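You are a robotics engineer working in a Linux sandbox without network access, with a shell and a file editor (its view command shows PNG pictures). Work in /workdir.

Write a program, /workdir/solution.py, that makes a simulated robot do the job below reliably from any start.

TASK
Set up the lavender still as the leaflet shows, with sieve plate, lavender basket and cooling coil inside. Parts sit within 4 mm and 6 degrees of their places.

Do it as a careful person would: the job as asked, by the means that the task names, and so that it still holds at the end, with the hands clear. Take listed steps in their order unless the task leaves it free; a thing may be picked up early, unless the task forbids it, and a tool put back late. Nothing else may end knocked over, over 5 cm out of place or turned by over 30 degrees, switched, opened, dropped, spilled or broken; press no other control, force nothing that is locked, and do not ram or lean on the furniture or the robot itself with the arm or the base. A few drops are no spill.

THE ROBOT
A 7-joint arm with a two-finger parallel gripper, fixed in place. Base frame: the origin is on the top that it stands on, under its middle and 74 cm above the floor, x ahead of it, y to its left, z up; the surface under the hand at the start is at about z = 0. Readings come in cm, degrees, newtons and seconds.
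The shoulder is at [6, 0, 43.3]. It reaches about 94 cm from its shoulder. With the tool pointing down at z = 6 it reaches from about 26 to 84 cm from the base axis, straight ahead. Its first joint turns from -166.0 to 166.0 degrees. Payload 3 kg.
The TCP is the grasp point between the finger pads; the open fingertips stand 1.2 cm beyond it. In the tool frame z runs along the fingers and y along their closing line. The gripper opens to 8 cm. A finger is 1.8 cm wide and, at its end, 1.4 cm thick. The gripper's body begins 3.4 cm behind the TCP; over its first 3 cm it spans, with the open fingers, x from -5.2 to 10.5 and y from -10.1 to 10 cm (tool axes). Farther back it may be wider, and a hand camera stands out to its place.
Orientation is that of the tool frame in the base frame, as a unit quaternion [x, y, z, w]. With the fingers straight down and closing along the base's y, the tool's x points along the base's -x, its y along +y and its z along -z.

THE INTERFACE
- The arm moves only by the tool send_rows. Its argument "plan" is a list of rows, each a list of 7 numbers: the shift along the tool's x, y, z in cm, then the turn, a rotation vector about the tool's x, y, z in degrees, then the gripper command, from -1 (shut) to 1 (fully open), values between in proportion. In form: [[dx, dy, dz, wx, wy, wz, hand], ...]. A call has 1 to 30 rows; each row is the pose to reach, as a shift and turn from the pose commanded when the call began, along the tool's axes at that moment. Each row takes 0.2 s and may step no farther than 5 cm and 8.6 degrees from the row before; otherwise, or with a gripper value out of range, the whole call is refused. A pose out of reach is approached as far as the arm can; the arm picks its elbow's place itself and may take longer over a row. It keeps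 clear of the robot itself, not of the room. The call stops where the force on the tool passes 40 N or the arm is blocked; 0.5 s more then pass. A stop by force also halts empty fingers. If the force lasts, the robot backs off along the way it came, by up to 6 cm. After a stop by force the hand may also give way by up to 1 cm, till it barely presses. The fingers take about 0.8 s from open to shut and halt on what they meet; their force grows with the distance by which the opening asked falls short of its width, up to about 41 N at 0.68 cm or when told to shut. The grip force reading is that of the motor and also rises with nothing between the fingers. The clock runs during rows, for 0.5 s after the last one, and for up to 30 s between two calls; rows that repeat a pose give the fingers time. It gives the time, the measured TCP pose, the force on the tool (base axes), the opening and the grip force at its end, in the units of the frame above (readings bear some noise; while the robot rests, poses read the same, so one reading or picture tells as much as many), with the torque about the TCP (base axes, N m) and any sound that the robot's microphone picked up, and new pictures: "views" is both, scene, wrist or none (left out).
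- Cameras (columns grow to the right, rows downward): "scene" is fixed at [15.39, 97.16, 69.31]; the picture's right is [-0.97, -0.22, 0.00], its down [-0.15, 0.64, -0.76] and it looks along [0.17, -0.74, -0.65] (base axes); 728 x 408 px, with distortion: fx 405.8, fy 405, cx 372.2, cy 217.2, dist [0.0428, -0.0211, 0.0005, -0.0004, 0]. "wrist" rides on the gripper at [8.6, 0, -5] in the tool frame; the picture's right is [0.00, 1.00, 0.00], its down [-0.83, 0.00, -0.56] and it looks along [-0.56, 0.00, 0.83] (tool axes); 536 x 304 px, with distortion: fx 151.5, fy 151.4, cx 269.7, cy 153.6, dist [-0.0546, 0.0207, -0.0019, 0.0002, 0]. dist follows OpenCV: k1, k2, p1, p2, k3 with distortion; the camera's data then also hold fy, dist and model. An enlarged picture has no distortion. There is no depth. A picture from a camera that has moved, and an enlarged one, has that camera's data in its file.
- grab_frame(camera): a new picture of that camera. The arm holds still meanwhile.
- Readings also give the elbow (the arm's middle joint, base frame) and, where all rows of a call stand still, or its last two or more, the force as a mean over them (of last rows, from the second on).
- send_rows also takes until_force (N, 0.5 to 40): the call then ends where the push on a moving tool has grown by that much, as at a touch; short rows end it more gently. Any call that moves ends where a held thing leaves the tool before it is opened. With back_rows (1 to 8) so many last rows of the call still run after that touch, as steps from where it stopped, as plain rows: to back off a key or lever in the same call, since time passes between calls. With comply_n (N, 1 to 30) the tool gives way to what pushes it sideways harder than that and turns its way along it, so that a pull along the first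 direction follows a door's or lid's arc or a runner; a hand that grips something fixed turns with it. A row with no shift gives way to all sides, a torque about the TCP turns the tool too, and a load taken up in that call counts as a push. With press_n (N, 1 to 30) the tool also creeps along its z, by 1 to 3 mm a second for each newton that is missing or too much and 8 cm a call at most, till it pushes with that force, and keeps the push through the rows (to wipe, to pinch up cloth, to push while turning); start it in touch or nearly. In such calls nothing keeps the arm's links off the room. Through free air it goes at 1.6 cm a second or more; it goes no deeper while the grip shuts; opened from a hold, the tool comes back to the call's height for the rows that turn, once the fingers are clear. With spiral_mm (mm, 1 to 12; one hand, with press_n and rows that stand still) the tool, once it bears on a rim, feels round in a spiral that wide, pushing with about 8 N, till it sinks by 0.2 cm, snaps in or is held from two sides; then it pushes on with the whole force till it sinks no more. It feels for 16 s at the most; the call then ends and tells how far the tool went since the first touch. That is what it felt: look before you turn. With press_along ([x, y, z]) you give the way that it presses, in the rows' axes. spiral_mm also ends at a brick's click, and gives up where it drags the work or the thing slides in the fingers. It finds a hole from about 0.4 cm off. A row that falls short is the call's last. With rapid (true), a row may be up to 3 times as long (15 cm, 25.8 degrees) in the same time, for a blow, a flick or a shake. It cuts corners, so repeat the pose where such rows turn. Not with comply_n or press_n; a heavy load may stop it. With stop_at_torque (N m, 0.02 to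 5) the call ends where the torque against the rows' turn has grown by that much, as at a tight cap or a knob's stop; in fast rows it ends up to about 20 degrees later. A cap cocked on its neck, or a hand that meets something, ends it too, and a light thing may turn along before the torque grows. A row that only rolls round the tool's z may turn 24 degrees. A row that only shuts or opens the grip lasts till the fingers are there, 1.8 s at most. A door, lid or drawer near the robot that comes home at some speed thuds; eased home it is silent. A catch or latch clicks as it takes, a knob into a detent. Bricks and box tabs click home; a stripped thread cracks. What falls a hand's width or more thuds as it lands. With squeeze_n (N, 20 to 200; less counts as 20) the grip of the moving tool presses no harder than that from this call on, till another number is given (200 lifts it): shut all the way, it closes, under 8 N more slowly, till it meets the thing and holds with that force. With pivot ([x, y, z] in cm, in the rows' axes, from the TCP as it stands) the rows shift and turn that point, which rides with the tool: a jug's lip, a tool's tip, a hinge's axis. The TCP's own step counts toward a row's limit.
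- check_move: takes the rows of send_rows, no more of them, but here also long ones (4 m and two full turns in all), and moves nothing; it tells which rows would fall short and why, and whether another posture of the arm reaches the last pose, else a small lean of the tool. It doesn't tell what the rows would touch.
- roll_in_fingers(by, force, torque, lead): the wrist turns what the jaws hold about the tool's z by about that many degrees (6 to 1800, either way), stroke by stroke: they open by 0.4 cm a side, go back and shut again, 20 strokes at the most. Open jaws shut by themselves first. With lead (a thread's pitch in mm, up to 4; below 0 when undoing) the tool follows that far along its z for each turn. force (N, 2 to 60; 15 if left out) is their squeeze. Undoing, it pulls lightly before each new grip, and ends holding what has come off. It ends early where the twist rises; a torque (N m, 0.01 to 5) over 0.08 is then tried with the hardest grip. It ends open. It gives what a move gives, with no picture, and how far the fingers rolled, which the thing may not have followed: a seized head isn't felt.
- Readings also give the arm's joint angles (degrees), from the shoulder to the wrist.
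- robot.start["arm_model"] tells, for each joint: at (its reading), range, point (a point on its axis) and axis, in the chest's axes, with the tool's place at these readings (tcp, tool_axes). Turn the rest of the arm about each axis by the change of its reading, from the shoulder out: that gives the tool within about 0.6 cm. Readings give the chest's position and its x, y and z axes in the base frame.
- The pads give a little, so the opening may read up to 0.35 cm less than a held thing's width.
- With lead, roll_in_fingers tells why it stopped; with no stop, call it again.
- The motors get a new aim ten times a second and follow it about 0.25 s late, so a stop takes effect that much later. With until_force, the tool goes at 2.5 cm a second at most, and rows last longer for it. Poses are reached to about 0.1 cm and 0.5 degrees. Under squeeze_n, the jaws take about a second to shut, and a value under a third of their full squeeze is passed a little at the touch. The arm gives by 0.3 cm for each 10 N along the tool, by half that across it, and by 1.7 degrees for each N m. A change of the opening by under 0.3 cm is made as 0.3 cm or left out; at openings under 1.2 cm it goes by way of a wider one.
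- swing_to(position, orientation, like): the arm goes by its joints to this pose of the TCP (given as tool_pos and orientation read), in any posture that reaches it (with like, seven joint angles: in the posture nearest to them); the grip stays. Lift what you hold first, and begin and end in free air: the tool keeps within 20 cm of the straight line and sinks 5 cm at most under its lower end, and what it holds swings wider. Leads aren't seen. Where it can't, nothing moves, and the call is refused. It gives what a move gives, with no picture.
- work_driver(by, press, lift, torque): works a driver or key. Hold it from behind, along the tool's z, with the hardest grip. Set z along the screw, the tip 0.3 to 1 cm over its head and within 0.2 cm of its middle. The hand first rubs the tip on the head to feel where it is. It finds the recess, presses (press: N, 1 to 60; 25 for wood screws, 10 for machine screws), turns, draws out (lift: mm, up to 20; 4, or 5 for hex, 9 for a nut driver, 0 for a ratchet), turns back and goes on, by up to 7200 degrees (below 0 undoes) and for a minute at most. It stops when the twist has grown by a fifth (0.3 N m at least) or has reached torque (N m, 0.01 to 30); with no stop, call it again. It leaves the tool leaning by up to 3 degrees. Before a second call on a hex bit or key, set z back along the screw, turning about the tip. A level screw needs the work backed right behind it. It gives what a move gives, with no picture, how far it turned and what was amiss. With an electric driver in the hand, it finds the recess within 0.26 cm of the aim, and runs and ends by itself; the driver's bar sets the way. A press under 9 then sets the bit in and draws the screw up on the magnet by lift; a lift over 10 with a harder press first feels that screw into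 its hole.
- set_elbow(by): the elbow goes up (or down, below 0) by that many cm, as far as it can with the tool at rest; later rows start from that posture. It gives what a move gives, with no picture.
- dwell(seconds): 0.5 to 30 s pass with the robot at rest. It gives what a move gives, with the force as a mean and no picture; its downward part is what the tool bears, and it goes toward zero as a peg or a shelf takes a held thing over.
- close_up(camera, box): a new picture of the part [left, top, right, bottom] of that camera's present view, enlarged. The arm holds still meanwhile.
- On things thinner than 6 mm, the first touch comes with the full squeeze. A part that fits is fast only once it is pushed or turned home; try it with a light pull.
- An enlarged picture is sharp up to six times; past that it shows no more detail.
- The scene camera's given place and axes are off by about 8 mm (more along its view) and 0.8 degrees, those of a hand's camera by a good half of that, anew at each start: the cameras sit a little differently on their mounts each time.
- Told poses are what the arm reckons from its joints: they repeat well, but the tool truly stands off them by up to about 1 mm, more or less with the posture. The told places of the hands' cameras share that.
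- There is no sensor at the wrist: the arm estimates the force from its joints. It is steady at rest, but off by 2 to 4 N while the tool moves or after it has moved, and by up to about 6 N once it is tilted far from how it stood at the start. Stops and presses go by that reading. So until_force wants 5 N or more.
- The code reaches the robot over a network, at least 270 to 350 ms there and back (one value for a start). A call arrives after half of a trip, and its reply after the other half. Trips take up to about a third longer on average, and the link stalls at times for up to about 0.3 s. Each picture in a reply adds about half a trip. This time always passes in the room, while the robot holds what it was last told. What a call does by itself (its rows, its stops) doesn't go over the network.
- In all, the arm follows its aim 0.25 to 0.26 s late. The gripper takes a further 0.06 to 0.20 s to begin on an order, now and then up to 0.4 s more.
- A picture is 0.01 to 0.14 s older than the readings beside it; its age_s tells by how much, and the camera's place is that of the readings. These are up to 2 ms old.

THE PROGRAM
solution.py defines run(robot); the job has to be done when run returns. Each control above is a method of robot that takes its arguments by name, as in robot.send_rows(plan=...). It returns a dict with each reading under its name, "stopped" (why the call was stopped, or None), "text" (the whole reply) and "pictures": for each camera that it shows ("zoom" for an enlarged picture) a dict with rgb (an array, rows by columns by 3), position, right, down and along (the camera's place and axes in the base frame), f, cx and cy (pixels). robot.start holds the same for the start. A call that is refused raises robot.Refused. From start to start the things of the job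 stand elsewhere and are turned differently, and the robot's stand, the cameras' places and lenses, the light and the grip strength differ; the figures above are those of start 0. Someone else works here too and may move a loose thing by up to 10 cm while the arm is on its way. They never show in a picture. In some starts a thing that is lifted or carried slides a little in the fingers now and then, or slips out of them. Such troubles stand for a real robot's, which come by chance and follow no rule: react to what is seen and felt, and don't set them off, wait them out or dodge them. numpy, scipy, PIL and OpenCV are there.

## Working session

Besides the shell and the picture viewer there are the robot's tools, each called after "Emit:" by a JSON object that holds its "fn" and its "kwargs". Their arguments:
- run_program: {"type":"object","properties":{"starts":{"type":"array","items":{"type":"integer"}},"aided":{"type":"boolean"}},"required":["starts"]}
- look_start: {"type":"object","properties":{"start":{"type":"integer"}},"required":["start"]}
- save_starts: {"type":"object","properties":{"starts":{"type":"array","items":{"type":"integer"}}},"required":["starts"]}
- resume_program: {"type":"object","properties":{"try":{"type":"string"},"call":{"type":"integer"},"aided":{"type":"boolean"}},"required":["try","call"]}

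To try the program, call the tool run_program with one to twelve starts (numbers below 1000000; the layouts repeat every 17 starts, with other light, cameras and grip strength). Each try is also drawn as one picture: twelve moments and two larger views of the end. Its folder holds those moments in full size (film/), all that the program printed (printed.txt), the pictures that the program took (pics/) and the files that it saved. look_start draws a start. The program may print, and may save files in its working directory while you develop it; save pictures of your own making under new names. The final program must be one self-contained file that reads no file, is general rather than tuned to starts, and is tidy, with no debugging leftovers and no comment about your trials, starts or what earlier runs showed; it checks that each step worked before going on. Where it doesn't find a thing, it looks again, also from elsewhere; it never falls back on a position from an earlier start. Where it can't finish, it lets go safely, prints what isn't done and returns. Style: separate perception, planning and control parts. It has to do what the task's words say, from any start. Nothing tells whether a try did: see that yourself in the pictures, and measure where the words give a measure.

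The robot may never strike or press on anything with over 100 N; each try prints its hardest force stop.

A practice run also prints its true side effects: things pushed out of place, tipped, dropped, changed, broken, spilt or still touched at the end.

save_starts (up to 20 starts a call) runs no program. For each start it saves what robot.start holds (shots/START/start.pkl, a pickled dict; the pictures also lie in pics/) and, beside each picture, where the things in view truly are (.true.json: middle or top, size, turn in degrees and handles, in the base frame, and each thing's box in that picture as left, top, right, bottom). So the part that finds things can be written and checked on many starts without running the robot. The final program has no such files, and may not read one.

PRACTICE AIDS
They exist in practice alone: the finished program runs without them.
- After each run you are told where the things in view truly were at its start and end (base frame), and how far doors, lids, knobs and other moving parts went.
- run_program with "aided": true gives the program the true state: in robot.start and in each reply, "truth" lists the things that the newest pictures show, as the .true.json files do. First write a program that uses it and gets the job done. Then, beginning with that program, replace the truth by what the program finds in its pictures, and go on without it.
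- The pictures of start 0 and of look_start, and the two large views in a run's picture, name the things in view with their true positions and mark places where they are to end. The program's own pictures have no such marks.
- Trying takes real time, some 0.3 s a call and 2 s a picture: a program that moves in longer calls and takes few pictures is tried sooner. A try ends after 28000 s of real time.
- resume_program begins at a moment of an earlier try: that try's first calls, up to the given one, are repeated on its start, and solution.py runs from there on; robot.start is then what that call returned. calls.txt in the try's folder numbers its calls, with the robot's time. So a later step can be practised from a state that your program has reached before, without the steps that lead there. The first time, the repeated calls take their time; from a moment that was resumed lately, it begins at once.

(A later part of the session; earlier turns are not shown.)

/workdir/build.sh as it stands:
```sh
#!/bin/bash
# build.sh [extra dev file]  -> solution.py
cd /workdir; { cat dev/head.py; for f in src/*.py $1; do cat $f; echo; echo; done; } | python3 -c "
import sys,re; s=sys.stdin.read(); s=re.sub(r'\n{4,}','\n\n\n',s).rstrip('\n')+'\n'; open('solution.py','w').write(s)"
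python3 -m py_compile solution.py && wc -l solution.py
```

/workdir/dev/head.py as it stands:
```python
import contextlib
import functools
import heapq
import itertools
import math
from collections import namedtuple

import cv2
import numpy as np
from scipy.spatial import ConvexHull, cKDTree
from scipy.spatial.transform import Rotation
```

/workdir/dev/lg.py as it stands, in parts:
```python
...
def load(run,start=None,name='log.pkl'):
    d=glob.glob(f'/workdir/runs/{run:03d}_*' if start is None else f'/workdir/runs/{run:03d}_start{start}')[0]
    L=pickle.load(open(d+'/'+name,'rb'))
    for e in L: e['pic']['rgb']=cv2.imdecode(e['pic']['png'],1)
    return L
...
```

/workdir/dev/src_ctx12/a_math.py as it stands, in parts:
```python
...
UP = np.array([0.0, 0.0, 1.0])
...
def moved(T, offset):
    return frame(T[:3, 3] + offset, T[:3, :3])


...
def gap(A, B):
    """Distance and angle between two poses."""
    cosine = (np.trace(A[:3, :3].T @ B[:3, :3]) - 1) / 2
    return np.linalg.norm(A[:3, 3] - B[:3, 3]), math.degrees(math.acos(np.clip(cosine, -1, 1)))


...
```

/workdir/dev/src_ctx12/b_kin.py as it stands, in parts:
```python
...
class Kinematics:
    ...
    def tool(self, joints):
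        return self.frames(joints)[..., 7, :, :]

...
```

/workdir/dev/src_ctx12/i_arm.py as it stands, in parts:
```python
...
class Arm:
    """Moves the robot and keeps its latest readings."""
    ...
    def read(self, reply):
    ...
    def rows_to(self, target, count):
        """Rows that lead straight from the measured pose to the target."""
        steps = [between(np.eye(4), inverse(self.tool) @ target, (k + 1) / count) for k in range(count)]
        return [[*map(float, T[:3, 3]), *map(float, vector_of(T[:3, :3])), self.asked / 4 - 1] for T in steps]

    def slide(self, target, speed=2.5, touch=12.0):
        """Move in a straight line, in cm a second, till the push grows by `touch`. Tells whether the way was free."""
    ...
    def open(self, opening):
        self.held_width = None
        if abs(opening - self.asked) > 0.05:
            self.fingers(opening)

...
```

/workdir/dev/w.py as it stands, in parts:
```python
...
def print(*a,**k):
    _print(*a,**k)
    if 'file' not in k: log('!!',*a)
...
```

```bash
cd /workdir && cat src/h_plan.py
```

```text
# ======================================================================
# Planning: free space, grasps, ways in and out, and paths
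# ======================================================================

TRAVEL_MARGIN = 2.0
JOINT_MARGIN = 4.5
LEAST_ROOM = 0.12
# How much wider than the part the fingers may open, and the cost of each gap.
PICK_GAPS, RELEASE_GAPS = {2.0: 0.0, 1.0: 0.5, 0.65: 6.0}, {1.2: 0.0, 0.7: 0.6, 0.45: 2.2}
FULL_RESERVE = 1.8  # how far a part in a deep grip can slide down before it leaves the pads
PUSH_GAP, LENS_ROOM = 0.7, 3.0
COSTLIEST, LYING_COST = 35.0, 12.0  # a part that is put down on its side has yet to be stood up
LOOKOUT_HEIGHT = 13.5  # the empty hand comes in above every loose part

Grasp = namedtuple("Grasp", "cost tool width")  # the tool's pose in the part's frame
Goal = namedtuple("Goal", "pose depth cost", defaults=[0.0])  # where a part may be set, and how deep it goes in there
# The tool's offsets at which it is past a seat's mouth, in free air with the part, and in free air without it.
Route = namedtuple("Route", "mouth loaded empty")
# The part's pose and its depth in the seat there; the way in and out, and the posture in which that way begins.
Visit = namedtuple("Visit", "cost pose depth route joints opening")
Plan = namedtuple("Plan", "cost grasp pick place")
# The tool's pose where a push begins; its way; the offset and posture from which it comes; the part's likely pose after it.
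Push = namedtuple("Push", "tool way above joints outcome")


PALM_FIELD, FINGER_FIELD = Field(PALM, 0.2), Field(Body(*fingers_at(0.0).shapes[:3]), 0.08)
HAND_CORNERS = np.concatenate([fingers_at(FULL_OPENING).corners, PALM.corners])


def hand_distance(tool, opening, columns):
    """How far the hand is from the nearest of the points, which are the columns of an array."""
    back = inverse(tool).astype(np.float32)
    own = back[:3, :3] @ columns + back[:3, 3:]
    palm = PALM_FIELD.nearest(own)
    own[1] = np.abs(own[1]) - opening / 2
    return min(palm, FINGER_FIELD.nearest(own))


def columns_of(points):
    return np.ascontiguousarray(points.T, np.float32)


class Space:
    """The things on the table as clouds of points, with the room that the robot has among them."""

    PLINTH_POINTS = PLINTH.surface(1.2)
    PLINTH_COLUMNS = columns_of(PLINTH_POINTS[PLINTH_POINTS[:, 2] < 60])
    # Balls that cover the arm: the joint whose frame holds the ball, its place in that frame, its radius.
    BALLS = ((2, (4, 0, -12), 7.0), (3, (0, 0, 0), 8.5), (3, (-8, 0, 9), 7.0), (3, (-8, 0, 18), 7.0),
             (4, (0, 4, -11), 7.0), (4, (0, -4, -11), 7.0), (5, (0, 5, 0), 6.5), (5, (0, -5, 0), 6.5),
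             (6, (0, 0, -4), 5.5), (6, (0, 0, 1), 5.5))

    def __init__(self, kinematics, things):
        self.kinematics, self.things = kinematics, things
        clouds = [apply(thing.pose, thing.kind.points) for thing in things]
        self.clouds = [columns_of(cloud) for cloud in clouds]
        self.lows = np.array([cloud.min(axis=0) for cloud in clouds]).reshape(-1, 3)
        self.highs = np.array([cloud.max(axis=0) for cloud in clouds]).reshape(-1, 3)
        self.tree = cKDTree(np.concatenate(clouds + [self.PLINTH_POINTS]))

    def hand_room(self, tool, opening, limit=TRAVEL_MARGIN):
        """The room round the hand; the fingertips may come close to the table, and the robot shuns its plinth."""
        corners = apply(tool, HAND_CORNERS)
        low, high = corners.min(axis=0) - limit, corners.max(axis=0) + limit
        if low[2] + limit < 0.08:
            return 0.0
        room = min(limit, np.min(corners[:, 2] + np.where(HAND_CORNERS[:, 2] > -1, 0.9, -0.3)))
        for k in np.flatnonzero(np.all((self.lows < high) & (self.highs > low), axis=1)):
            room = min(room, hand_distance(tool, opening, self.clouds[k]))
            if room < 0:
                return room
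        if low[0] < 16 and low[1] < 23 and high[1] > -14:
            room = min(room, hand_distance(tool, FULL_OPENING, self.PLINTH_COLUMNS) - 0.6)
        return room

    def load_room(self, tool, load, limit=TRAVEL_MARGIN):
        """The room round the points of a held part, which are given in the tool's frame."""
        points = apply(tool, load)
        return min(limit, points[:, 2].min(), self.tree.query(points, distance_upper_bound=limit)[0].min())

    def clearance(self, points):
        """The room round some points, negative if they reach into a thing."""
        low, high = points.min(axis=0) - TRAVEL_MARGIN, points.max(axis=0) + TRAVEL_MARGIN
        near = [self.things[k] for k in np.flatnonzero(np.all((self.lows < high) & (self.highs > low), axis=1))]
        return min(TRAVEL_MARGIN, PLINTH.distance(points).min(),
                   *(thing.kind.bulk.distance(apply(inverse(thing.pose), points)).min() for thing in near))

    def arm_room(self, joints, limit=TRAVEL_MARGIN):
        frames = self.kinematics.frames(joints)
        centres = np.stack([frames[..., k, :3, :3] @ at + frames[..., k, :3, 3] for k, at, _ in self.BALLS], axis=-2)
        reach = np.minimum(self.tree.query(centres, distance_upper_bound=10 + limit)[0], centres[..., 2])
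        return np.minimum((reach - [radius for _, _, radius in self.BALLS]).min(axis=-1), limit)

    def room(self, tool, opening, load, limit=TRAVEL_MARGIN):
        room = self.hand_room(tool, opening, limit)
        return room if load is None or room <= 0 else self.load_room(tool, load, room)


def wedges(kind, hold, tool):
    """Whether the closing fingers would meet a wider piece of the part beyond the stretch that they are to hold."""
    faces = apply(tool, pad_faces(hold.width + 0.08))
    along = apply(inverse(hold.at), faces)[:, 2]
    return np.any((kind.bulk.distance(faces) < 0) & ((along < hold.low) | (along > hold.high)))


@functools.lru_cache(maxsize=None)
def grasps_of(kind, fallen=False):
    """The ways to hold a part, the handiest first. A thin piece of a fallen part may be taken with the fingertips."""
    found = []
    tilts = [0] + [sign * t for t in (8, 15, 22, 30, 40, 50, 60, 75, 90, 110, 130, 150) for sign in (-1, 1)] + [180]
    for hold, tilt, back in itertools.product(kind.holds, tilts, (0.0, 0.4, 0.75, 0.95) if fallen else (0.0,)):
        cosine, sine = np.abs(level(tilt)[:2]) + 1e-9
        beyond = (PAD_AHEAD - back) * sine + PAD_ASIDE * cosine  # how far the pads reach past the middle of the piece
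        if hold.blind[0] < tilt < hold.blind[1] or back and (back * hold.width > 1.5 or sine < 0.45 or beyond < 0.55):
            continue
        ahead, behind = (min(reach / cosine, PAD_ASIDE / sine) for reach in (PAD_AHEAD - back, PAD_BEHIND + back))
        length = hold.high - hold.low
        for reserve in (0.55, 0.72, *np.arange(0.95, 2.0, 0.25), *np.arange(2.4, length + 0.5, 0.8)):
            overlap = min(reserve, length) - max(reserve - ahead - behind, 0)
            height = hold.high - reserve + ahead if abs(tilt) <= 90 else hold.low + reserve - ahead
            tool = hold.at @ tool_down((0, 0, height), 0, tilt) @ shift(z=-back)
            if (overlap > min(0.5, 0.9 * length) and hand_distance(tool, hold.width + 0.6, columns_of(kind.points)) > 0.1
                    and not wedges(kind, hold, tool) and kind.bulk.distance(apply(tool, [LENS]))[0] > LENS_ROOM):
                above = np.clip((tool[2, 3] - kind.weight[2]) / 2, -1, 1)
                cost = (hold.cost + min(abs(tilt), 90) / 30 + 0.5 * (1 - above) + 2 * max(min(length, 1.5) - overlap, 0)
                        + 6 * max(FULL_RESERVE - reserve, 0) ** 2 + 6 * back ** 2)
                found.append(Grasp(cost, tool, hold.width))
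    return sorted(found, key=lambda grasp: grasp.cost)


def load_of(kind, grasp):
    """Points on the part, in the tool's frame."""
    return apply(inverse(grasp.tool), kind.bulk.surface(1.0))


class Planner:
    """Plans for one part among the other things, from the posture that the arm has now."""

    def __init__(self, kinematics, things, table, joints, failed=()):
        self.kinematics, self.table, self.joints, self.failed = kinematics, table, np.asarray(joints), failed
        self.space = Space(kinematics, things)

    def distance(self, joints):
        """A cost for the way from the present posture."""
        return np.abs((joints - self.joints) / (400, 300, 300, 300, 300, 300, 300)).sum(axis=-1)

    def effort(self, joints):
        return self.kinematics.strain(joints) + self.distance(joints)

    def transfer(self, kind, pose, depth, goals):
        """The best grasp with which the part can be taken from `depth` deep in a seat and set at one of the goals."""
        best, bound, patience = None, COSTLIEST + max([0] + [goal.cost for goal in goals]), np.inf
        for grasp in grasps_of(kind, lean_of(pose) > 20):
            patience -= 1
            if grasp.cost + 1.0 >= bound or patience < 0:
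                break
            pick = self.visit(kind, pose, depth, grasp, min(bound - grasp.cost, COSTLIEST), picking=True)
            place = pick and self.placing(kind, goals, grasp, bound - grasp.cost - pick.cost)
            if place:
                best = Plan(grasp.cost + pick.cost + place.cost, grasp, pick, place)
                bound, patience = best.cost - 0.4, 4 * (pick.cost + place.cost) ** 1.5
        return best

    def placing(self, kind, goals, grasp, bound=np.inf):
        """The best way to set the held part at the first of the goals that it can be taken to."""
        for goal in goals:
            allowed = min(bound - goal.cost, COSTLIEST)
            visit = allowed > 0 and self.visit(kind, goal.pose, goal.depth, grasp, allowed, picking=False)
            if visit:
                return visit._replace(cost=visit.cost + goal.cost)
        return None

    def regrasp_pays(self, kind, plan, goals):
        """Whether a far better grasp than the plan's would do at the goals, if the part stood free on the table."""
        return any(self.placing(kind, goals, grasp, plan.place.cost + 4) for grasp in grasps_of(kind)
                   if grasp.cost < plan.grasp.cost - 5 and apply(grasp.tool, HAND_CORNERS)[:, 2].min() > 0.1)

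    def visit(self, kind, pose, depth, grasp, bound, picking):
        """The best way for the hand to take the part from a pose or to leave it there, if it costs under `bound`."""
        poses = kind.spins(pose)
        tools = np.array(poses) @ grasp.tool
        efforts = np.maximum(*(self.kinematics.least_costs(shift(z=rise) @ tools, self.effort) for rise in (0, depth + 2)))
        gaps = PICK_GAPS if picking else RELEASE_GAPS
        openings = [(cost, min(grasp.width + extra, FULL_OPENING)) for extra, cost in gaps.items()]
        queue = [(effort, k, None, None) for k, effort in enumerate(efforts) if tools[k, 2, 2] < 0.3
                 and not any(close(tools[k], other, 1, 12) for other in self.failed)]
        heapq.heapify(queue)
        best, tries = None, 0
        while queue and queue[0][0] < bound - 0.2 and tries < (3 if best else 9):
            _, k, cost, opening = heapq.heappop(queue)
            if cost is None:
                cost, opening = min((cost + self.crowding(self.space.hand_room(tools[k], opening, 1.2)), opening)
                                    for cost, opening in openings)
                heapq.heappush(queue, (efforts[k] + cost, k, cost, opening))
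                continue
            tries += 1
            for extra, route in self.routes(kind, poses[k], grasp, depth, opening, LOOKOUT_HEIGHT * picking):
                effort, joints = self.postures_along(tools[k], route, picking)
                if cost + extra + effort < bound:
                    bound = cost + extra + effort
                    best = Visit(bound, poses[k], depth, route, joints, opening)
                if effort < efforts[k] + 0.7:
                    break
        return best

    @staticmethod
    def crowding(room):
        return 3.0 * (1.2 - room) ** 2 if room >= LEAST_ROOM else np.inf

    def routes(self, kind, pose, grasp, depth, opening, height):
        """Ways out to free air, with their costs: up out of the seat or aside, then on upward or at a slant.

        The empty hand goes up to `height`, and a part that might swing down in the fingers gets room to hang."""
        tool, load = pose @ grasp.tool, load_of(kind, grasp)
        own, free = columns_of(apply(pose, kind.points)), TRAVEL_MARGIN + 0.2
        lever = abs(np.cross(apply(pose, kind.weight) - tool[:3, 3], UP) @ tool[:3, 1])
        hanging = np.linalg.norm(load, axis=1).max() + free if lever > 1.5 else 0.0
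        outward = heading(tool[:3, 3] - self.kinematics.shoulder)
        aside = 3.5 * level(heading(np.cross(tool[:3, 1], UP)))
        least = min(0.7, self.space.clearance(apply(moved(tool, UP * (depth + 0.8)), load)) - 0.2)
        mouths = [(0.0, UP * (depth + 2.5))] + [(2.0, UP + side * aside) for side in (1, -1) if not depth]
        ways = [(0.0, UP), (0.5, unit(0.3 * UP - tool[:3, 2]))]
        ways += [(0.3 * slant + 0.15 + abs(off) / 200, unit(UP + slant * level(outward + off)))
                 for off in (0, -25, 25, -50, 50) for slant in (0.5, 1.0, 1.7)]
        for (first, mouth), (then, way) in itertools.product(mouths, sorted(ways, key=lambda way: way[0])):
            offsets = [*np.linspace(0 * mouth, mouth, int(np.linalg.norm(mouth)) + 2)[1:], *np.outer(range(1, 20), way) + mouth]
            tightest, loaded = 1.2, None
            for offset in offsets:
                there = moved(tool, offset)
                room, beside = self.space.hand_room(there, opening, free + 0.1), hand_distance(there, opening, own)
                tightest = min(tightest, room)
                if room < LEAST_ROOM or beside < 0.05:
                    break
                if offset[2] < depth + 0.8:
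                    continue
                carried = self.space.load_room(there, load, free + 0.1)
                if carried < 0.7 and self.space.clearance(apply(there, load)) < least:
                    break
                if loaded is None and offset[2] >= mouth[2] and min(room, carried) > free and there[2, 3] > hanging:
                    loaded = offset
                if loaded is not None and min(room, beside) > free and offset[2] > max(5.0, height - tool[2, 3]):
                    yield first + then + self.crowding(tightest) / 3, Route(mouth, loaded, offset)
                    break

    def postures_along(self, spot, route, picking):
        """The cost of the arm's postures along a route from a tool pose, and the posture in which to come in."""
        kinematics, outside = self.kinematics, moved(spot, route.empty if picking else route.loaded)
        inner, outer, last = (kinematics.postures(tool) for tool in (spot, outside, moved(spot, route.empty)))
        if not (len(inner) and len(last) and np.any(kinematics.margin(outer) > JOINT_MARGIN)):
            return np.inf, None
        within = kinematics.strain(inner) + np.where(self.space.arm_room(inner) < 1.0, np.inf, 0)
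        hard = np.min(within[:, None] + np.maximum(np.abs(inner[:, None] - outer).max(axis=2) - 30, 0) / 10, axis=0)

        def cost(joints):
            nearest = np.argmin(np.abs(joints[:, None, 3:] - outer[:, 3:]).max(axis=2)
                                + 0.1 * np.abs(joints[:, None, 2] - outer[:, 2]), axis=1)
            own = kinematics.strain(joints)
            return np.maximum(own, hard[nearest]) + 0.2 * own + self.distance(joints) + self.ban(joints)

        joints = kinematics.best(outside, cost)
        return cost(joints[None])[0], joints

    def ban(self, joints):
        """An infinite cost for the postures that the arm cannot swing to."""
        free = (self.kinematics.margin(joints) > JOINT_MARGIN) & (self.space.arm_room(joints) >= TRAVEL_MARGIN)
        return np.where(free, 0, np.inf)

    def overhang(self, spots):
        """How far each spot lies outside of what is known to be table."""
        return np.maximum(np.max(spots[:, :2] @ self.table[:, :2].T + self.table[:, 2], axis=1), 0)

    def roominess(self, spots):
        """For each spot of the table, how well the hand could work there."""
        beside = [np.minimum(self.space.tree.query(spots * (1, 1, 0) + UP * z)[0], most) for z, most in ((1, 9), (8, 14), (17, 14))]
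        awkward = np.maximum(np.abs(np.hypot(spots[:, 0], spots[:, 1]) - 50) - 13, 0) / 3
        return np.mean(beside, axis=0) - awkward - 2 * self.overhang(spots)

    def parking(self, kind, holes, found, rounds):
        """Goals for setting a part down, in order to take it anew: the holes, then the roomiest spots of the table.

        The more upright, the better; the more `rounds` it has been parked, the worse to leave it tilted as it was `found`."""
        spots = np.array([level(a) * r for a in range(-100, 101, 3) for r in range(32, 69, 2)])
        spots, avoid = spots[self.overhang(spots) == 0], apply(found, kind.body.middle)
        merit = self.roominess(spots) - np.linalg.norm(spots - avoid, axis=1) / 30
        merit[np.linalg.norm(spots - avoid, axis=1) < 8] = -np.inf
        chosen = []
        for spot in spots[np.argsort(-merit)]:
            if len(chosen) < 2 and all(np.linalg.norm(spot - other) > 10 for other in chosen):
                chosen.append(spot)
        goals = [Goal(hole, HOLE_DEPTH) for hole in holes]
        if not kind.round:
            jutting = kind.points[np.hypot(*kind.points[:, :2].T) > 5]
            poses = [hole @ turn(z=a) for hole in holes for a in range(30, 360, 30)]
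            goals += [Goal(pose, HOLE_DEPTH, 4.0) for pose in poses if self.space.clearance(apply(pose, jutting)) > 0.5]
        for tilt, spot in itertools.product(kind.downs, chosen):
            cost = LYING_COST * ((abs(tilt) - kind.downs[0]) / 90 + rounds * (abs(tilt) > max(lean_of(found) - 20, 0)))
            poses = [moved(turn(z=heading(spot) + 130 * rounds) @ pose, spot) for pose in kind.attitudes(tilt, 60)]
            goals += [Goal(pose, 0.0, cost) for pose in poses if self.space.clearance(apply(pose, kind.points)) > 1.0]
        spins = range(0, 360, 30) if kind.dial else [0]
        return [goal._replace(pose=goal.pose @ turn(z=spin)) for goal in goals for spin in spins]

    def nudge(self, kind, pose):
        """The push with the shut fingers that leaves the most room for taking a part, or None."""
        points, weight = apply(pose, kind.points), apply(pose, kind.weight)
        flat = (points - weight) * (1, 1, 0)
        spread = np.sum(flat ** 2, axis=1).mean()
        grasps = grasps_of(kind, lean_of(pose) > 20)
        hands = [(spin @ grasp.tool, min(grasp.width + 1, FULL_OPENING)) for grasp in grasps
                 if grasp.cost < grasps[0].cost + 8 for spin in kind.spins(pose)]
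        hands = [hand for hand in hands if hand[0][2, 2] < -0.5 and apply(hand[0], HAND_CORNERS)[:, 2].min() > 0.1]
        hands = hands[::len(hands) // 150 + 1]

        def motion(lever, way):
            share = spread / (spread + lever @ lever)
            return nudged(np.eye(4), (*way * share, 0, 0, math.degrees(np.cross(lever, way)[2] * share / spread)), weight)

        def merit(lever, way):
            move = motion(lever, way)
            access = max([0.0] + [self.space.hand_room(move @ tool, opening) for tool, opening in hands])
            return 3 * access + self.roominess(apply(move, [weight]))[0] - np.linalg.norm(way) / 10

        trials = [(np.zeros(3), level(a) * length) for a in range(0, 360, 15) for length in (3, 6, 9, 12)]
        trials += [(level(a + side) * (extent - inset), level(a) * length) for a in range(0, 360, 15) for side in (90, -90)
                   for length in (2, 3.5) for inset in (1.2, 2.8) if (extent := np.max(flat @ level(a + side))) > 4.5]
        least, now = min(0.5, self.space.clearance(points) - 0.15), merit(*np.zeros((2, 3)))
        rated = [(merit(lever, way), lever, way) for lever, way in trials
                 if all(self.space.clearance(apply(motion(lever, k / 6 * way), points[::3])) > least for k in range(1, 7))]
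        pushes = (self.pushing(columns_of(points), weight + lever, way, motion(lever, way) @ pose)
                  for rating, lever, way in sorted(rated, key=lambda entry: -entry[0]) if rating > now)
        return next(filter(None, pushes), None)

    def pushing(self, own, aim, way, outcome):
        """How the hand can push the points of a part along a way through the point `aim`; or None."""
        ahead, tilts = unit(way), (0, -13, 13, -26, 26, -40, 40, -55, -68)
        stroke = way + PUSH_GAP * ahead
        for tilt, height, yaw in itertools.product(tilts, (-0.5, 0.0, 0.5, 1.3, 2.1), range(0, 360, 15)):
            tool = tool_down(aim + UP * height - 10 * ahead, heading(way) + yaw, tilt)
            if self.space.hand_room(moved(tool, 8 * ahead), 0) < -1.5:
                continue
            for _ in range(12):
                tool = moved(tool, ahead * min(hand_distance(tool, 0, own), 2.0))
            if hand_distance(tool, 0, own) > 0.1 or PALM_FIELD.nearest(columns_of(apply(inverse(tool), own.T))) < 0.5:
                continue
            tool = moved(tool, -PUSH_GAP * ahead)
            if (self.roomy(tool, stroke) and not any(close(tool, other, 1, 12) for other in self.failed)
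                    and (above := self.way_down(tool, stroke, own)) is not None):
                joints = self.kinematics.best(moved(tool, above), lambda joints: self.effort(joints) + self.ban(joints))
                if joints is not None and self.ban(joints) == 0:
                    return Push(tool, stroke, above, joints, outcome)
        return None

    def roomy(self, tool, way):
        """Whether the shut hand has room all along a way."""
        return all(self.space.hand_room(moved(tool, share * way), 0) > 0.3 for share in np.linspace(0, 1, 16))

    def way_down(self, tool, stroke, own):
        """An offset from which the hand can come down to push, past the part's points, and by which it can leave; or None."""
        end, back = moved(tool, stroke), -tool[:3, 2]
        for above in (rise * way for rise in (LOOKOUT_HEIGHT, 24) for way in (UP, back, unit(UP + back))):
            tools = [tool, end, moved(tool, above), moved(end, above)]
            if (self.space.hand_room(tools[2], FULL_OPENING) >= TRAVEL_MARGIN and self.space.hand_room(tools[3], FULL_OPENING) > 1
                    and all(hand_distance(moved(tool, share * above), 0, own) > 0.25 for share in np.linspace(0, 0.5, 16))
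                    and self.roomy(tool, above) and self.roomy(end, above)
                    and self.kinematics.least_costs(tools, self.exposure).max() < 6):
                return above
        return None

    def exposure(self, joints):
        """The strain of postures, which is infinite where the arm would touch something."""
        return self.kinematics.strain(joints) + np.where(self.space.arm_room(np.nan_to_num(joints)) < 1.0, np.inf, 0)

    def lookout(self, point, distance, yaws):
        """The handiest posture from which the camera sees a point, facing one of these ways; or None."""
        tools = [tool_down((0, 0, 0), yaw, tilt) for yaw in yaws for tilt in (0, -15, 15, -30)]
        tools = [moved(tool, point - apply(tool, LENS + distance * CLEAR_SIGHT)) for tool in tools]
        efforts = self.kinematics.least_costs(tools, self.effort) + np.tile((0, 0.2, 0.2, 0.5), len(yaws))
        for k in np.argsort(efforts)[:np.sum(efforts < 8)]:
            if self.space.hand_room(tools[k], FULL_OPENING, 2.8) >= 2.8:
                joints = self.kinematics.best(tools[k], lambda joints: self.effort(joints) + self.ban(joints))
                if joints is not None and self.effort(joints) + self.ban(joints) < 9:
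                    return joints
        return None


class Router:
    """Finds ways for the arm through free air, from its present posture, with the points of a held part if any."""

    SWEEP = np.array([0.6, 0.6, 0.3, 0.5, 0.25, 0.25, 0.12])  # about how far a degree of each joint moves the hand
    STRIDE = np.array([10, 12, 10, 7, 20, 14, 25])

    def __init__(self, space, joints, opening, load):
        self.space, self.kinematics, self.joints, self.opening, self.load = space, space.kinematics, joints, opening, load
        self.tool = self.kinematics.tool(joints)
        self.room_here, self.arm_room_here = space.room(self.tool, opening, load), space.arm_room(joints)

    def path(self, goal):
        """Postures through which the arm can swing to the posture `goal`, or None."""
        if self.free(self.joints, goal):
            return [goal]
        free = functools.lru_cache(None)(lambda first, last: self.free(np.array(first), np.array(last)))
        ends = [self.escapes(self.joints), self.escapes(goal)]
        for (_, first), (_, last) in sorted(itertools.product(*ends), key=lambda pair: pair[0][0] + pair[1][0]):
            stops = [tuple(posture) for posture in (self.joints, first, last, goal)]
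            if free(*stops[:2]) and free(*stops[2:]) and free(*stops[1:3]):
                return self.shortened([self.joints, first, last, goal])
        return self.detour(goal)

    def escapes(self, joints):
        """The posture itself and others above it, with their costs."""
        tool, found = self.kinematics.tool(joints), [(0.0, joints)]
        outward = level(heading(tool[:3, 3] - self.kinematics.shoulder))
        for rise, out in itertools.product((0, 5, 10, 16, 23, 32, 42), (0, -9, 9, -20, 18)):
            if (rise or out) and tool[2, 3] + rise < 62:
                other = self.kinematics.nearest(moved(tool, rise * UP + out * outward), joints, 40)
                if other is not None and self.kinematics.margin(other) > JOINT_MARGIN:
                    found.append((rise + abs(out) / 2 + np.abs(other - joints).max() / 20, other))
        return found

    def detour(self, goal, rounds=900):
        """Grow random chains of postures from both ends, favouring high ones, till two of them can be joined."""
        random = np.random.default_rng(0)
        trees = [[self.joints]], [[goal]]
        for k in range(rounds):
            own, other = trees[k % 2], trees[1 - k % 2]
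            heights = np.minimum(self.kinematics.tool(np.array([chain[-1] for chain in own]))[:, 2, 3], 50)
            chain = own[np.argmax(heights + random.gumbel(size=len(own)) * 6)]
            posture = np.clip(chain[-1] + random.normal(size=7) * self.STRIDE * random.uniform(0.3, 1.3),
                              self.kinematics.low + JOINT_MARGIN, self.kinematics.high - JOINT_MARGIN)
            if self.free(chain[-1], posture):
                own.append(chain + [posture])
                for near in sorted(other, key=lambda end: np.abs(end[-1] - posture) @ self.SWEEP)[:2]:
                    if self.free(posture, near[-1]):
                        return self.shortened((own[-1] + near[::-1])[::-1 if k % 2 else 1])
        return None

    def shortened(self, stops):
        """The stops after the first, without those that can be skipped."""
        if len(stops) == 1:
            return []
        k = next(k for k in range(len(stops) - 1, 0, -1) if k == 1 or self.free(stops[0], stops[k]))
        return [stops[k]] * bool(np.any(stops[k] != stops[0])) + self.shortened(stops[k:])

    def free(self, first, last):
        """Whether the joints can go straight from one posture to the other; less room will do near a tight start."""
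        count = int(np.abs(last - first) @ self.SWEEP / 1.2) + 2
        joints = np.linspace(first, last, count)
        tools = self.kinematics.tool(joints)
        gone = np.linalg.norm(tools[:, :3, 3] - self.tool[:3, 3], axis=1)
        needed = np.minimum(TRAVEL_MARGIN, self.room_here - 0.2 + gone / 8) - 0.01
        arm_needs = np.minimum(needed - 1.0, self.arm_room_here - 0.2 + gone / 16)
        order = sorted(range(count), key=lambda k: (k % 8 > 0, k % 2))
        return bool(np.all(tools[:, 2, 2] < 0.4)
                    and all(self.space.room(tools[k], self.opening, self.load) >= needed[k] for k in order)
                    and np.all(self.space.arm_room(joints) >= arm_needs))
```

```bash
cd /workdir && for f in runs/0{2[5-9],3*}_*/log.txt; do awk -v f=$f '/=====/{p=$4" "$5; n=0} p=="blue flask" && / plan /{pl=$0} p=="blue flask" && /refit blue/{rf=$0} p=="blue flask" && /row 1: the force on the tool passed/{s="SPIKE"} p=="blue flask" && /held/ && n==0 {n=1; print substr(f,6,13), substr(pl,30,70), substr(rf,33,35), s; s=""}' $f; done | cut -c1-200
```

```text
025_start11/l 7.6(1.5 5.8) grasp [0.   0.   4.61] w 2.3 tilts 8 8 open 4.3 3.5 depth s0.49 err[ 0.09 -0.13  0.  ] tilt 0 
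025_start13/l 3.2(1.9 0.5) grasp [0.   0.   4.69] w 2.3 tilts 22 22 open 4.3 3.5 dep s0.58 err[-0.07  0.24  0.  ] tilt 0 
025_start15/l 7.0(0.7 6.0) grasp [0.   0.   4.61] w 2.3 tilts 8 8 open 4.3 3.5 depth s0.54 err[ 0.21 -0.18  0.  ] tilt 0 
025_start16/l 6.2(0.7 5.1) grasp [0.   0.   4.61] w 2.3 tilts 8 8 open 4.3 3.5 depth s0.44 err[-0.21 -0.07  0.  ] tilt 0 
026_start19/l 3.3(1.0 1.0) grasp [0.   0.   4.57] w 2.3 tilts 40 40 open 4.3 3.5 dep s0.37 err[-0.17  0.01  0.  ] tilt 0 
026_start24/l 2.8(1.2 0.5) grasp [0.   0.   4.77] w 2.3 tilts 30 30 open 4.3 3.5 dep s0.50 err[-0.02  0.21  0.  ] tilt 0 SPIKE
027_start26/l 8.2(0.7 7.2) grasp [0.   0.   4.61] w 2.3 tilts 8 8 open 4.3 3.5 depth s0.55 err[-0.24  0.06  0.  ] tilt 0 
027_start27/l 2.7(1.1 0.5) grasp [0.   0.   4.77] w 2.3 tilts 30 30 open 4.3 3.5 dep s0.48 err[-0.04  0.16 -0.  ] tilt 0 SPIKE
027_start34/l 6.9(0.7 5.9) grasp [0.   0.   4.61] w 2.3 tilts 8 8 open 4.3 3.5 depth s0.51 err[0.08 0.16 0.  ] tilt 0.0/ 
027_start42/l 12.2(4.7 7.2) grasp [0.   0.   4.61] w 2.3 tilts 8 8 open 4.3 3.5 dept s0.62 err[-0.06 -0.03  0.  ] tilt 0 
028_start18/l 3.8(0.5 2.9) grasp [0.   0.   4.61] w 2.3 tilts 8 8 open 4.3 3.5 depth s0.47 err[ 0.14 -0.07  0.  ] tilt 0 
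028_start20/l 11.1(5.2 5.5) grasp [0.   0.   4.61] w 2.3 tilts 8 8 open 4.3 3.5 dept s0.57 err[-0.07  0.09  0.  ] tilt 0 
028_start22/l 3.9(1.7 0.4) grasp [0.   0.   5.02] w 2.3 tilts 30 30 open 4.3 3.5 dep s0.26 err[ 0.02 -0.09  0.  ] tilt 0 
028_start31/l 6.6(0.6 5.7) grasp [0.   0.   4.61] w 2.3 tilts 8 8 open 4.3 3.5 depth s0.46 err[0.02 0.14 0.  ] tilt 0.0/ 
028_start43/l 7.0(0.7 6.0) grasp [0.   0.   4.61] w 2.3 tilts 8 8 open 4.3 3.5 depth s0.52 err[ 0.03 -0.04  0.  ] tilt 0 
028_start44/l 3.3(1.1 0.4) grasp [0.   0.   5.02] w 2.3 tilts 30 30 open 4.3 3.5 dep s0.49 err[-0.1   0.03  0.  ] tilt 0 
028_start51/l 6.9(0.7 5.9) grasp [0.   0.   4.61] w 2.3 tilts 8 8 open 4.3 3.5 depth s0.54 err[ 0.01 -0.09  0.  ] tilt 0 
030_start107/ 3.9(1.6 0.4) grasp [0.   0.   5.02] w 2.3 tilts 30 30 open 4.3 3.5 dep s0.35 err[-0.03 -0.03  0.  ] tilt 0 
031_start119/ 4.7(1.8 0.7) grasp [0.   0.   5.07] w 2.3 tilts 50 40 open 4.3 3.5 dep s0.62 err[ 0.19 -0.02  0.13] tilt 9 
031_start121/ 9.9(1.5 5.4) grasp [0.   0.   4.35] w 2.3 tilts 17 75 open 4.3 3.5 dep s0.33 err[-0.03 -0.03  0.1 ] tilt 1 
031_start123/ 7.1(0.6 6.1) grasp [0.   0.   4.61] w 2.3 tilts 8 8 open 4.3 3.5 depth s0.49 err[-0.01 -0.1   0.  ] tilt 0 
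031_start125/ 20.0(0.2 13.1) grasp [0.   0.   1.35] w 4.4 tilts 10 20 open 6.4 5.600 s0.52 err[0.03 0.11 0.09] tilt 107. 
031_start128/ 7.1(0.7 6.1) grasp [0.   0.   4.61] w 2.3 tilts 8 8 open 4.3 3.5 depth s0.56 err[ 0.07 -0.   -0.  ] tilt 0 
031_start131/ 9.1(0.8 8.0) grasp [0.   0.   4.61] w 2.3 tilts 8 8 open 4.3 3.5 depth s0.55 err[0.09 0.03 0.  ] tilt 0.0/ 
032_start136/ 6.9(0.7 5.9) grasp [0.   0.   4.61] w 2.3 tilts 8 8 open 4.3 3.5 depth s0.50 err[ 0.07  0.08 -0.  ] tilt 0 
032_start138/ 4.4(1.9 0.6) grasp [0.   0.   5.02] w 2.3 tilts 30 30 open 4.3 3.5 dep s0.59 err[0.04 0.05 0.  ] tilt 0.0/ 
032_start139/ 10.4(4.5 5.6) grasp [0.   0.   4.61] w 2.3 tilts 8 8 open 4.3 3.5 dept s0.58 err[ 0.01 -0.16 -0.  ] tilt 0 
032_start143/ 3.7(1.2 0.6) grasp [0.   0.   5.02] w 2.3 tilts 30 30 open 4.3 3.5 dep s0.48 err[ 0.09 -0.05  0.  ] tilt 0 
032_start145/ 1.6(0.7 0.8) grasp [0.  0.  4.6] w 2.3 tilts 0 0 open 4.3 3.5 depth 0. s0.55 err[ 0.13 -0.39  0.  ] tilt 0 
033_start154/ 3.4(0.5 2.6) grasp [0.   0.   4.61] w 2.3 tilts 8 8 open 4.3 3.5 depth s0.58 err[-0.24  0.1   0.  ] tilt 0 
033_start158/ 3.9(1.6 0.4) grasp [0.   0.   5.02] w 2.3 tilts 30 30 open 4.3 3.5 dep s0.26 err[ 0.1  -0.03  0.  ] tilt 0 
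033_start159/ 3.7(1.3 0.5) grasp [0.   0.   5.02] w 2.3 tilts 30 30 open 4.3 3.5 dep s0.49 err[0.18 0.1  0.  ] tilt 0.0/ 
033_start161/ 11.1(4.7 6.1) grasp [0.   0.   4.61] w 2.3 tilts 8 8 open 4.3 3.5 dept s0.59 err[ 0.04 -0.05  0.  ] tilt 0 
033_start163/ 15.2(8.4 6.4) grasp [0.   0.   4.61] w 2.3 tilts 8 8 open 4.3 3.5 dept s0.54 err[0.05 0.1  0.  ] tilt 0.0/ 
034_start164/ 6.5(0.0 6.2) grasp [0.   0.   4.61] w 2.3 tilts 8 8 open 4.3 3.5 depth s0.56 err[0.1  0.04 0.  ] tilt 0.0/ SPIKE
034_start165/ 9.3(1.1 7.8) grasp [0.   0.   4.61] w 2.3 tilts 8 8 open 4.3 3.5 depth s0.52 err[-0.06  0.16  0.  ] tilt 0 
034_start166/ 3.9(1.8 0.5) grasp [0.   0.   4.94] w 2.3 tilts 22 22 open 4.3 3.5 dep s0.50 err[0.07 0.01 0.  ] tilt 0.0/ 
034_start168/ 7.0(0.7 6.0) grasp [0.   0.   4.61] w 2.3 tilts 8 8 open 4.3 3.5 depth s0.50 err[-0.03 -0.07  0.  ] tilt 0 
034_start169/ 5.8(0.8 4.6) grasp [0.   0.   4.61] w 2.3 tilts 8 8 open 4.3 3.5 depth s0.45 err[-0.21  0.01  0.  ] tilt 0 
034_start173/ 11.1(4.9 5.9) grasp [0.   0.   4.61] w 2.3 tilts 8 8 open 4.3 3.5 dept s0.55 err[ 0.11 -0.08  0.  ] tilt 0 
```

```bash
cd /workdir && cat > dev/x_low.py <<'E'
def run(robot):
    import pickle
    S=pickle.load(open('/workdir/runs/034_start168/state_spirit_burner.pkl','rb'))
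    class R:
        start=S['start']
        def __getattr__(s,n): return getattr(robot,n)
    arm=Arm(R()); arm.asked=0.0
    arm.read(robot.start if 'tool_pos' in robot.start else robot.dwell(seconds=0.5))
    top=arm.tool.copy(); print(top[:3,3])
    rng=np.random.default_rng(0)
    for speed in (0.8,0.4):
        out=[]
        for k in range(25):
            off=np.array([0.07,-0.03,0])+(rng.normal(size=3)*(0.06,0.06,0) if k else 0)
            t=moved(top,off-UP*2.55)
            d,a=gap(arm.tool,t); n=min(30,math.ceil(d/speed/0.2))
            rep=robot.send_rows(plan=arm.rows_to(t,n),views='none',until_force=8.0); arm.read(rep)
            out.append(('SPIKE' if 'limit' in str(rep['stopped']) else 't' if rep['stopped'] else '-')+'%.2f'%arm.tool[2,3])
            arm.slide(moved(top,off+UP*rng.uniform(-0.1,0.1)),2.5,None)
        print(speed,' '.join(out))
E
./build.sh dev/x_low.py
```

```text
2598 solution.py
```

Emit:
{"fn": "resume_program", "kwargs": {"try": "034_start168", "call": 65, "aided": true}}

```text
start 168: the program ran to its end; ended at 392 s after 100 calls; force stops 7, the hardest at 59 N; side effects: still burner is still touched; picture: runs/035_start168/film.png
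truly, at the start (base frame, cm): still stand middle [27.9, 11.4, 6.7], turned -90.0 degrees; spirit burner middle [39.0, 40.4, 2.3], turned 75.0 degrees; large ring middle [26.8, 41.3, 0.5], turned -90.0 degrees; boiler middle [50.5, 7.7, 3.9], turned -30.0 degrees; sieve plate middle [13.4, 29.2, 1.2], turned -38.0 degrees; short column middle [33.2, 64.4, 3.8], turned -39.0 degrees; lavender basket middle [41.1, 50.0, 3.6], turned 31.0 degrees; onion dome middle [15.5, 56.4, 3.5], turned 104.0 degrees; blue flask middle [39.2, -38.2, 2.6], turned 61.0 degrees; funnel middle [35.0, -22.0, 2.4], turned -90.0 degrees; small ring middle [23.4, -17.9, 0.5], turned -80.0 degrees; tall cooler middle [19.7, -29.4, 5.0], turned -109.0 degrees; cooling coil middle [50.5, -19.6, 2.3], turned -176.0 degrees; swan neck middle [42.0, -22.0, 5.7], turned -90.0 degrees; thermometer middle [52.4, -4.8, 1.4], turned -146.0 degrees; oil phial middle [64.5, -4.0, 4.0], turned -70.0 degrees
truly, at the end (base frame, cm): still stand middle [27.8, 11.4, 6.7], turned -90.0 degrees; spirit burner middle [27.7, 18.3, 5.8], turned 35.0 degrees; large ring middle [26.8, 41.3, 0.5], turned -90.0 degrees; boiler middle [50.5, 7.7, 3.9], turned -30.0 degrees; sieve plate middle [13.4, 29.2, 1.2], turned -38.0 degrees; short column middle [33.2, 64.4, 3.8], turned -39.0 degrees; lavender basket middle [41.1, 50.0, 3.6], turned 31.0 degrees; onion dome middle [15.5, 56.4, 3.5], turned 104.0 degrees; blue flask middle [39.2, -38.2, 2.6], turned 61.0 degrees; funnel middle [35.0, -22.0, 2.4], turned -90.0 degrees; small ring middle [23.4, -17.9, 0.5], turned -80.0 degrees; tall cooler middle [19.7, -29.4, 5.0], turned -109.0 degrees; cooling coil middle [50.5, -19.6, 2.3], turned -176.0 degrees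; thermometer middle [52.4, -4.8, 1.4], turned -146.0 degrees; oil phial middle [66.5, 8.0, 4.0], turned -84.0 degrees; parts board middle [38.5, -22.0, 2.9], turned -90.0 degrees
[27.9  18.42  5.49]
0.8 t4.14 t4.14 SPIKE4.14 t4.13 SPIKE4.18 t4.13 t4.16 t4.13 t4.19 t4.13 t4.11 t4.16 t4.13 t4.14 t4.18 SPIKE4.15 t4.16 t4.31 t4.25 t4.16 t4.15 t4.14 t4.14 t4.14 t4.15
0.4 t4.12 t4.17 t4.16 t4.14 t4.19 t4.14 t4.20 t4.14 t4.15 t4.12 t4.17 t4.14 t4.15 t4.16 SPIKE4.14 t4.15 SPIKE4.15 t4.15 SPIKE4.15 t4.17 t4.13 t4.13 SPIKE4.15 t4.12 t4.14
```

```bash
cd /workdir && python3 - <<'E'
s=open('dev/x_low.py').read()
s=s.replace("for speed in (0.8,0.4):","for speed,sq in ((0.8,22.0),):").replace("range(25)","range(60)").replace("until_force=8.0)","until_force=8.0,squeeze_n=sq)").replace("print(speed,' '.join(out))","print(speed,' '.join(out),rep['grip_force'],rep['gripper_width'])")
open('dev/x_low.py','w').write(s)
E
./build.sh dev/x_low.py
```

```text
2598 solution.py
```

Emit:
{"fn": "resume_program", "kwargs": {"try": "034_start168", "call": 65, "aided": true}}

```text
start 168: the program ran to its end; ended at 396 s after 120 calls; force stops 11, the hardest at 56 N; side effects: still burner is still touched; picture: runs/036_start168/film.png
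truly, at the start (base frame, cm): still stand middle [27.9, 11.4, 6.7], turned -90.0 degrees; spirit burner middle [39.0, 40.4, 2.3], turned 75.0 degrees; large ring middle [26.8, 41.3, 0.5], turned -90.0 degrees; boiler middle [50.5, 7.7, 3.9], turned -30.0 degrees; sieve plate middle [13.4, 29.2, 1.2], turned -38.0 degrees; short column middle [33.2, 64.4, 3.8], turned -39.0 degrees; lavender basket middle [41.1, 50.0, 3.6], turned 31.0 degrees; onion dome middle [15.5, 56.4, 3.5], turned 104.0 degrees; blue flask middle [39.2, -38.2, 2.6], turned 61.0 degrees; funnel middle [35.0, -22.0, 2.4], turned -90.0 degrees; small ring middle [23.4, -17.9, 0.5], turned -80.0 degrees; tall cooler middle [19.7, -29.4, 5.0], turned -109.0 degrees; cooling coil middle [50.5, -19.6, 2.3], turned -176.0 degrees; swan neck middle [42.0, -22.0, 5.7], turned -90.0 degrees; thermometer middle [52.4, -4.8, 1.4], turned -146.0 degrees; oil phial middle [64.5, -4.0, 4.0], turned -70.0 degrees
truly, at the end (base frame, cm): still stand middle [27.9, 11.4, 6.7], turned -90.0 degrees; spirit burner middle [28.0, 18.4, 5.9], turned 35.0 degrees; large ring middle [26.8, 41.3, 0.5], turned -90.0 degrees; boiler middle [50.5, 7.7, 3.9], turned -30.0 degrees; sieve plate middle [13.4, 29.2, 1.2], turned -38.0 degrees; short column middle [33.2, 64.4, 3.8], turned -39.0 degrees; lavender basket middle [41.1, 50.0, 3.6], turned 31.0 degrees; onion dome middle [15.5, 56.4, 3.5], turned 104.0 degrees; blue flask middle [39.2, -38.2, 2.6], turned 61.0 degrees; funnel middle [35.0, -22.0, 2.4], turned -90.0 degrees; small ring middle [23.4, -17.9, 0.5], turned -80.0 degrees; tall cooler middle [19.7, -29.4, 5.0], turned -109.0 degrees; cooling coil middle [50.5, -19.6, 2.3], turned -176.0 degrees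; thermometer middle [52.4, -4.8, 1.4], turned -146.0 degrees; oil phial middle [66.5, 8.0, 4.0], turned -84.0 degrees; parts board middle [38.5, -22.0, 2.9], turned -90.0 degrees
[27.91 18.4   5.46]
0.8 t4.13 t4.13 t4.14 t4.15 SPIKE4.12 SPIKE4.15 t4.13 t4.13 t4.14 t4.14 t4.18 t4.16 t4.14 t4.15 t4.16 t4.14 t4.15 t4.17 t4.14 SPIKE4.14 t4.15 t4.15 t4.17 SPIKE4.15 t4.15 t4.14 t4.17 t4.14 t4.14 SPIKE4.19 t4.13 t4.17 t4.16 SPIKE4.22 t4.16 t4.16 t4.12 t4.14 t4.19 t4.16 t4.15 t4.16 t4.18 SPIKE4.22 t4.14 t4.18 t4.16 t4.14 t4.15 t4.14 t4.15 SPIKE4.17 t4.16 t4.13 SPIKE4.14 SPIKE4.14 t4.17 t4.15 SPIKE4.14 t4.15 21.9 4.88
```

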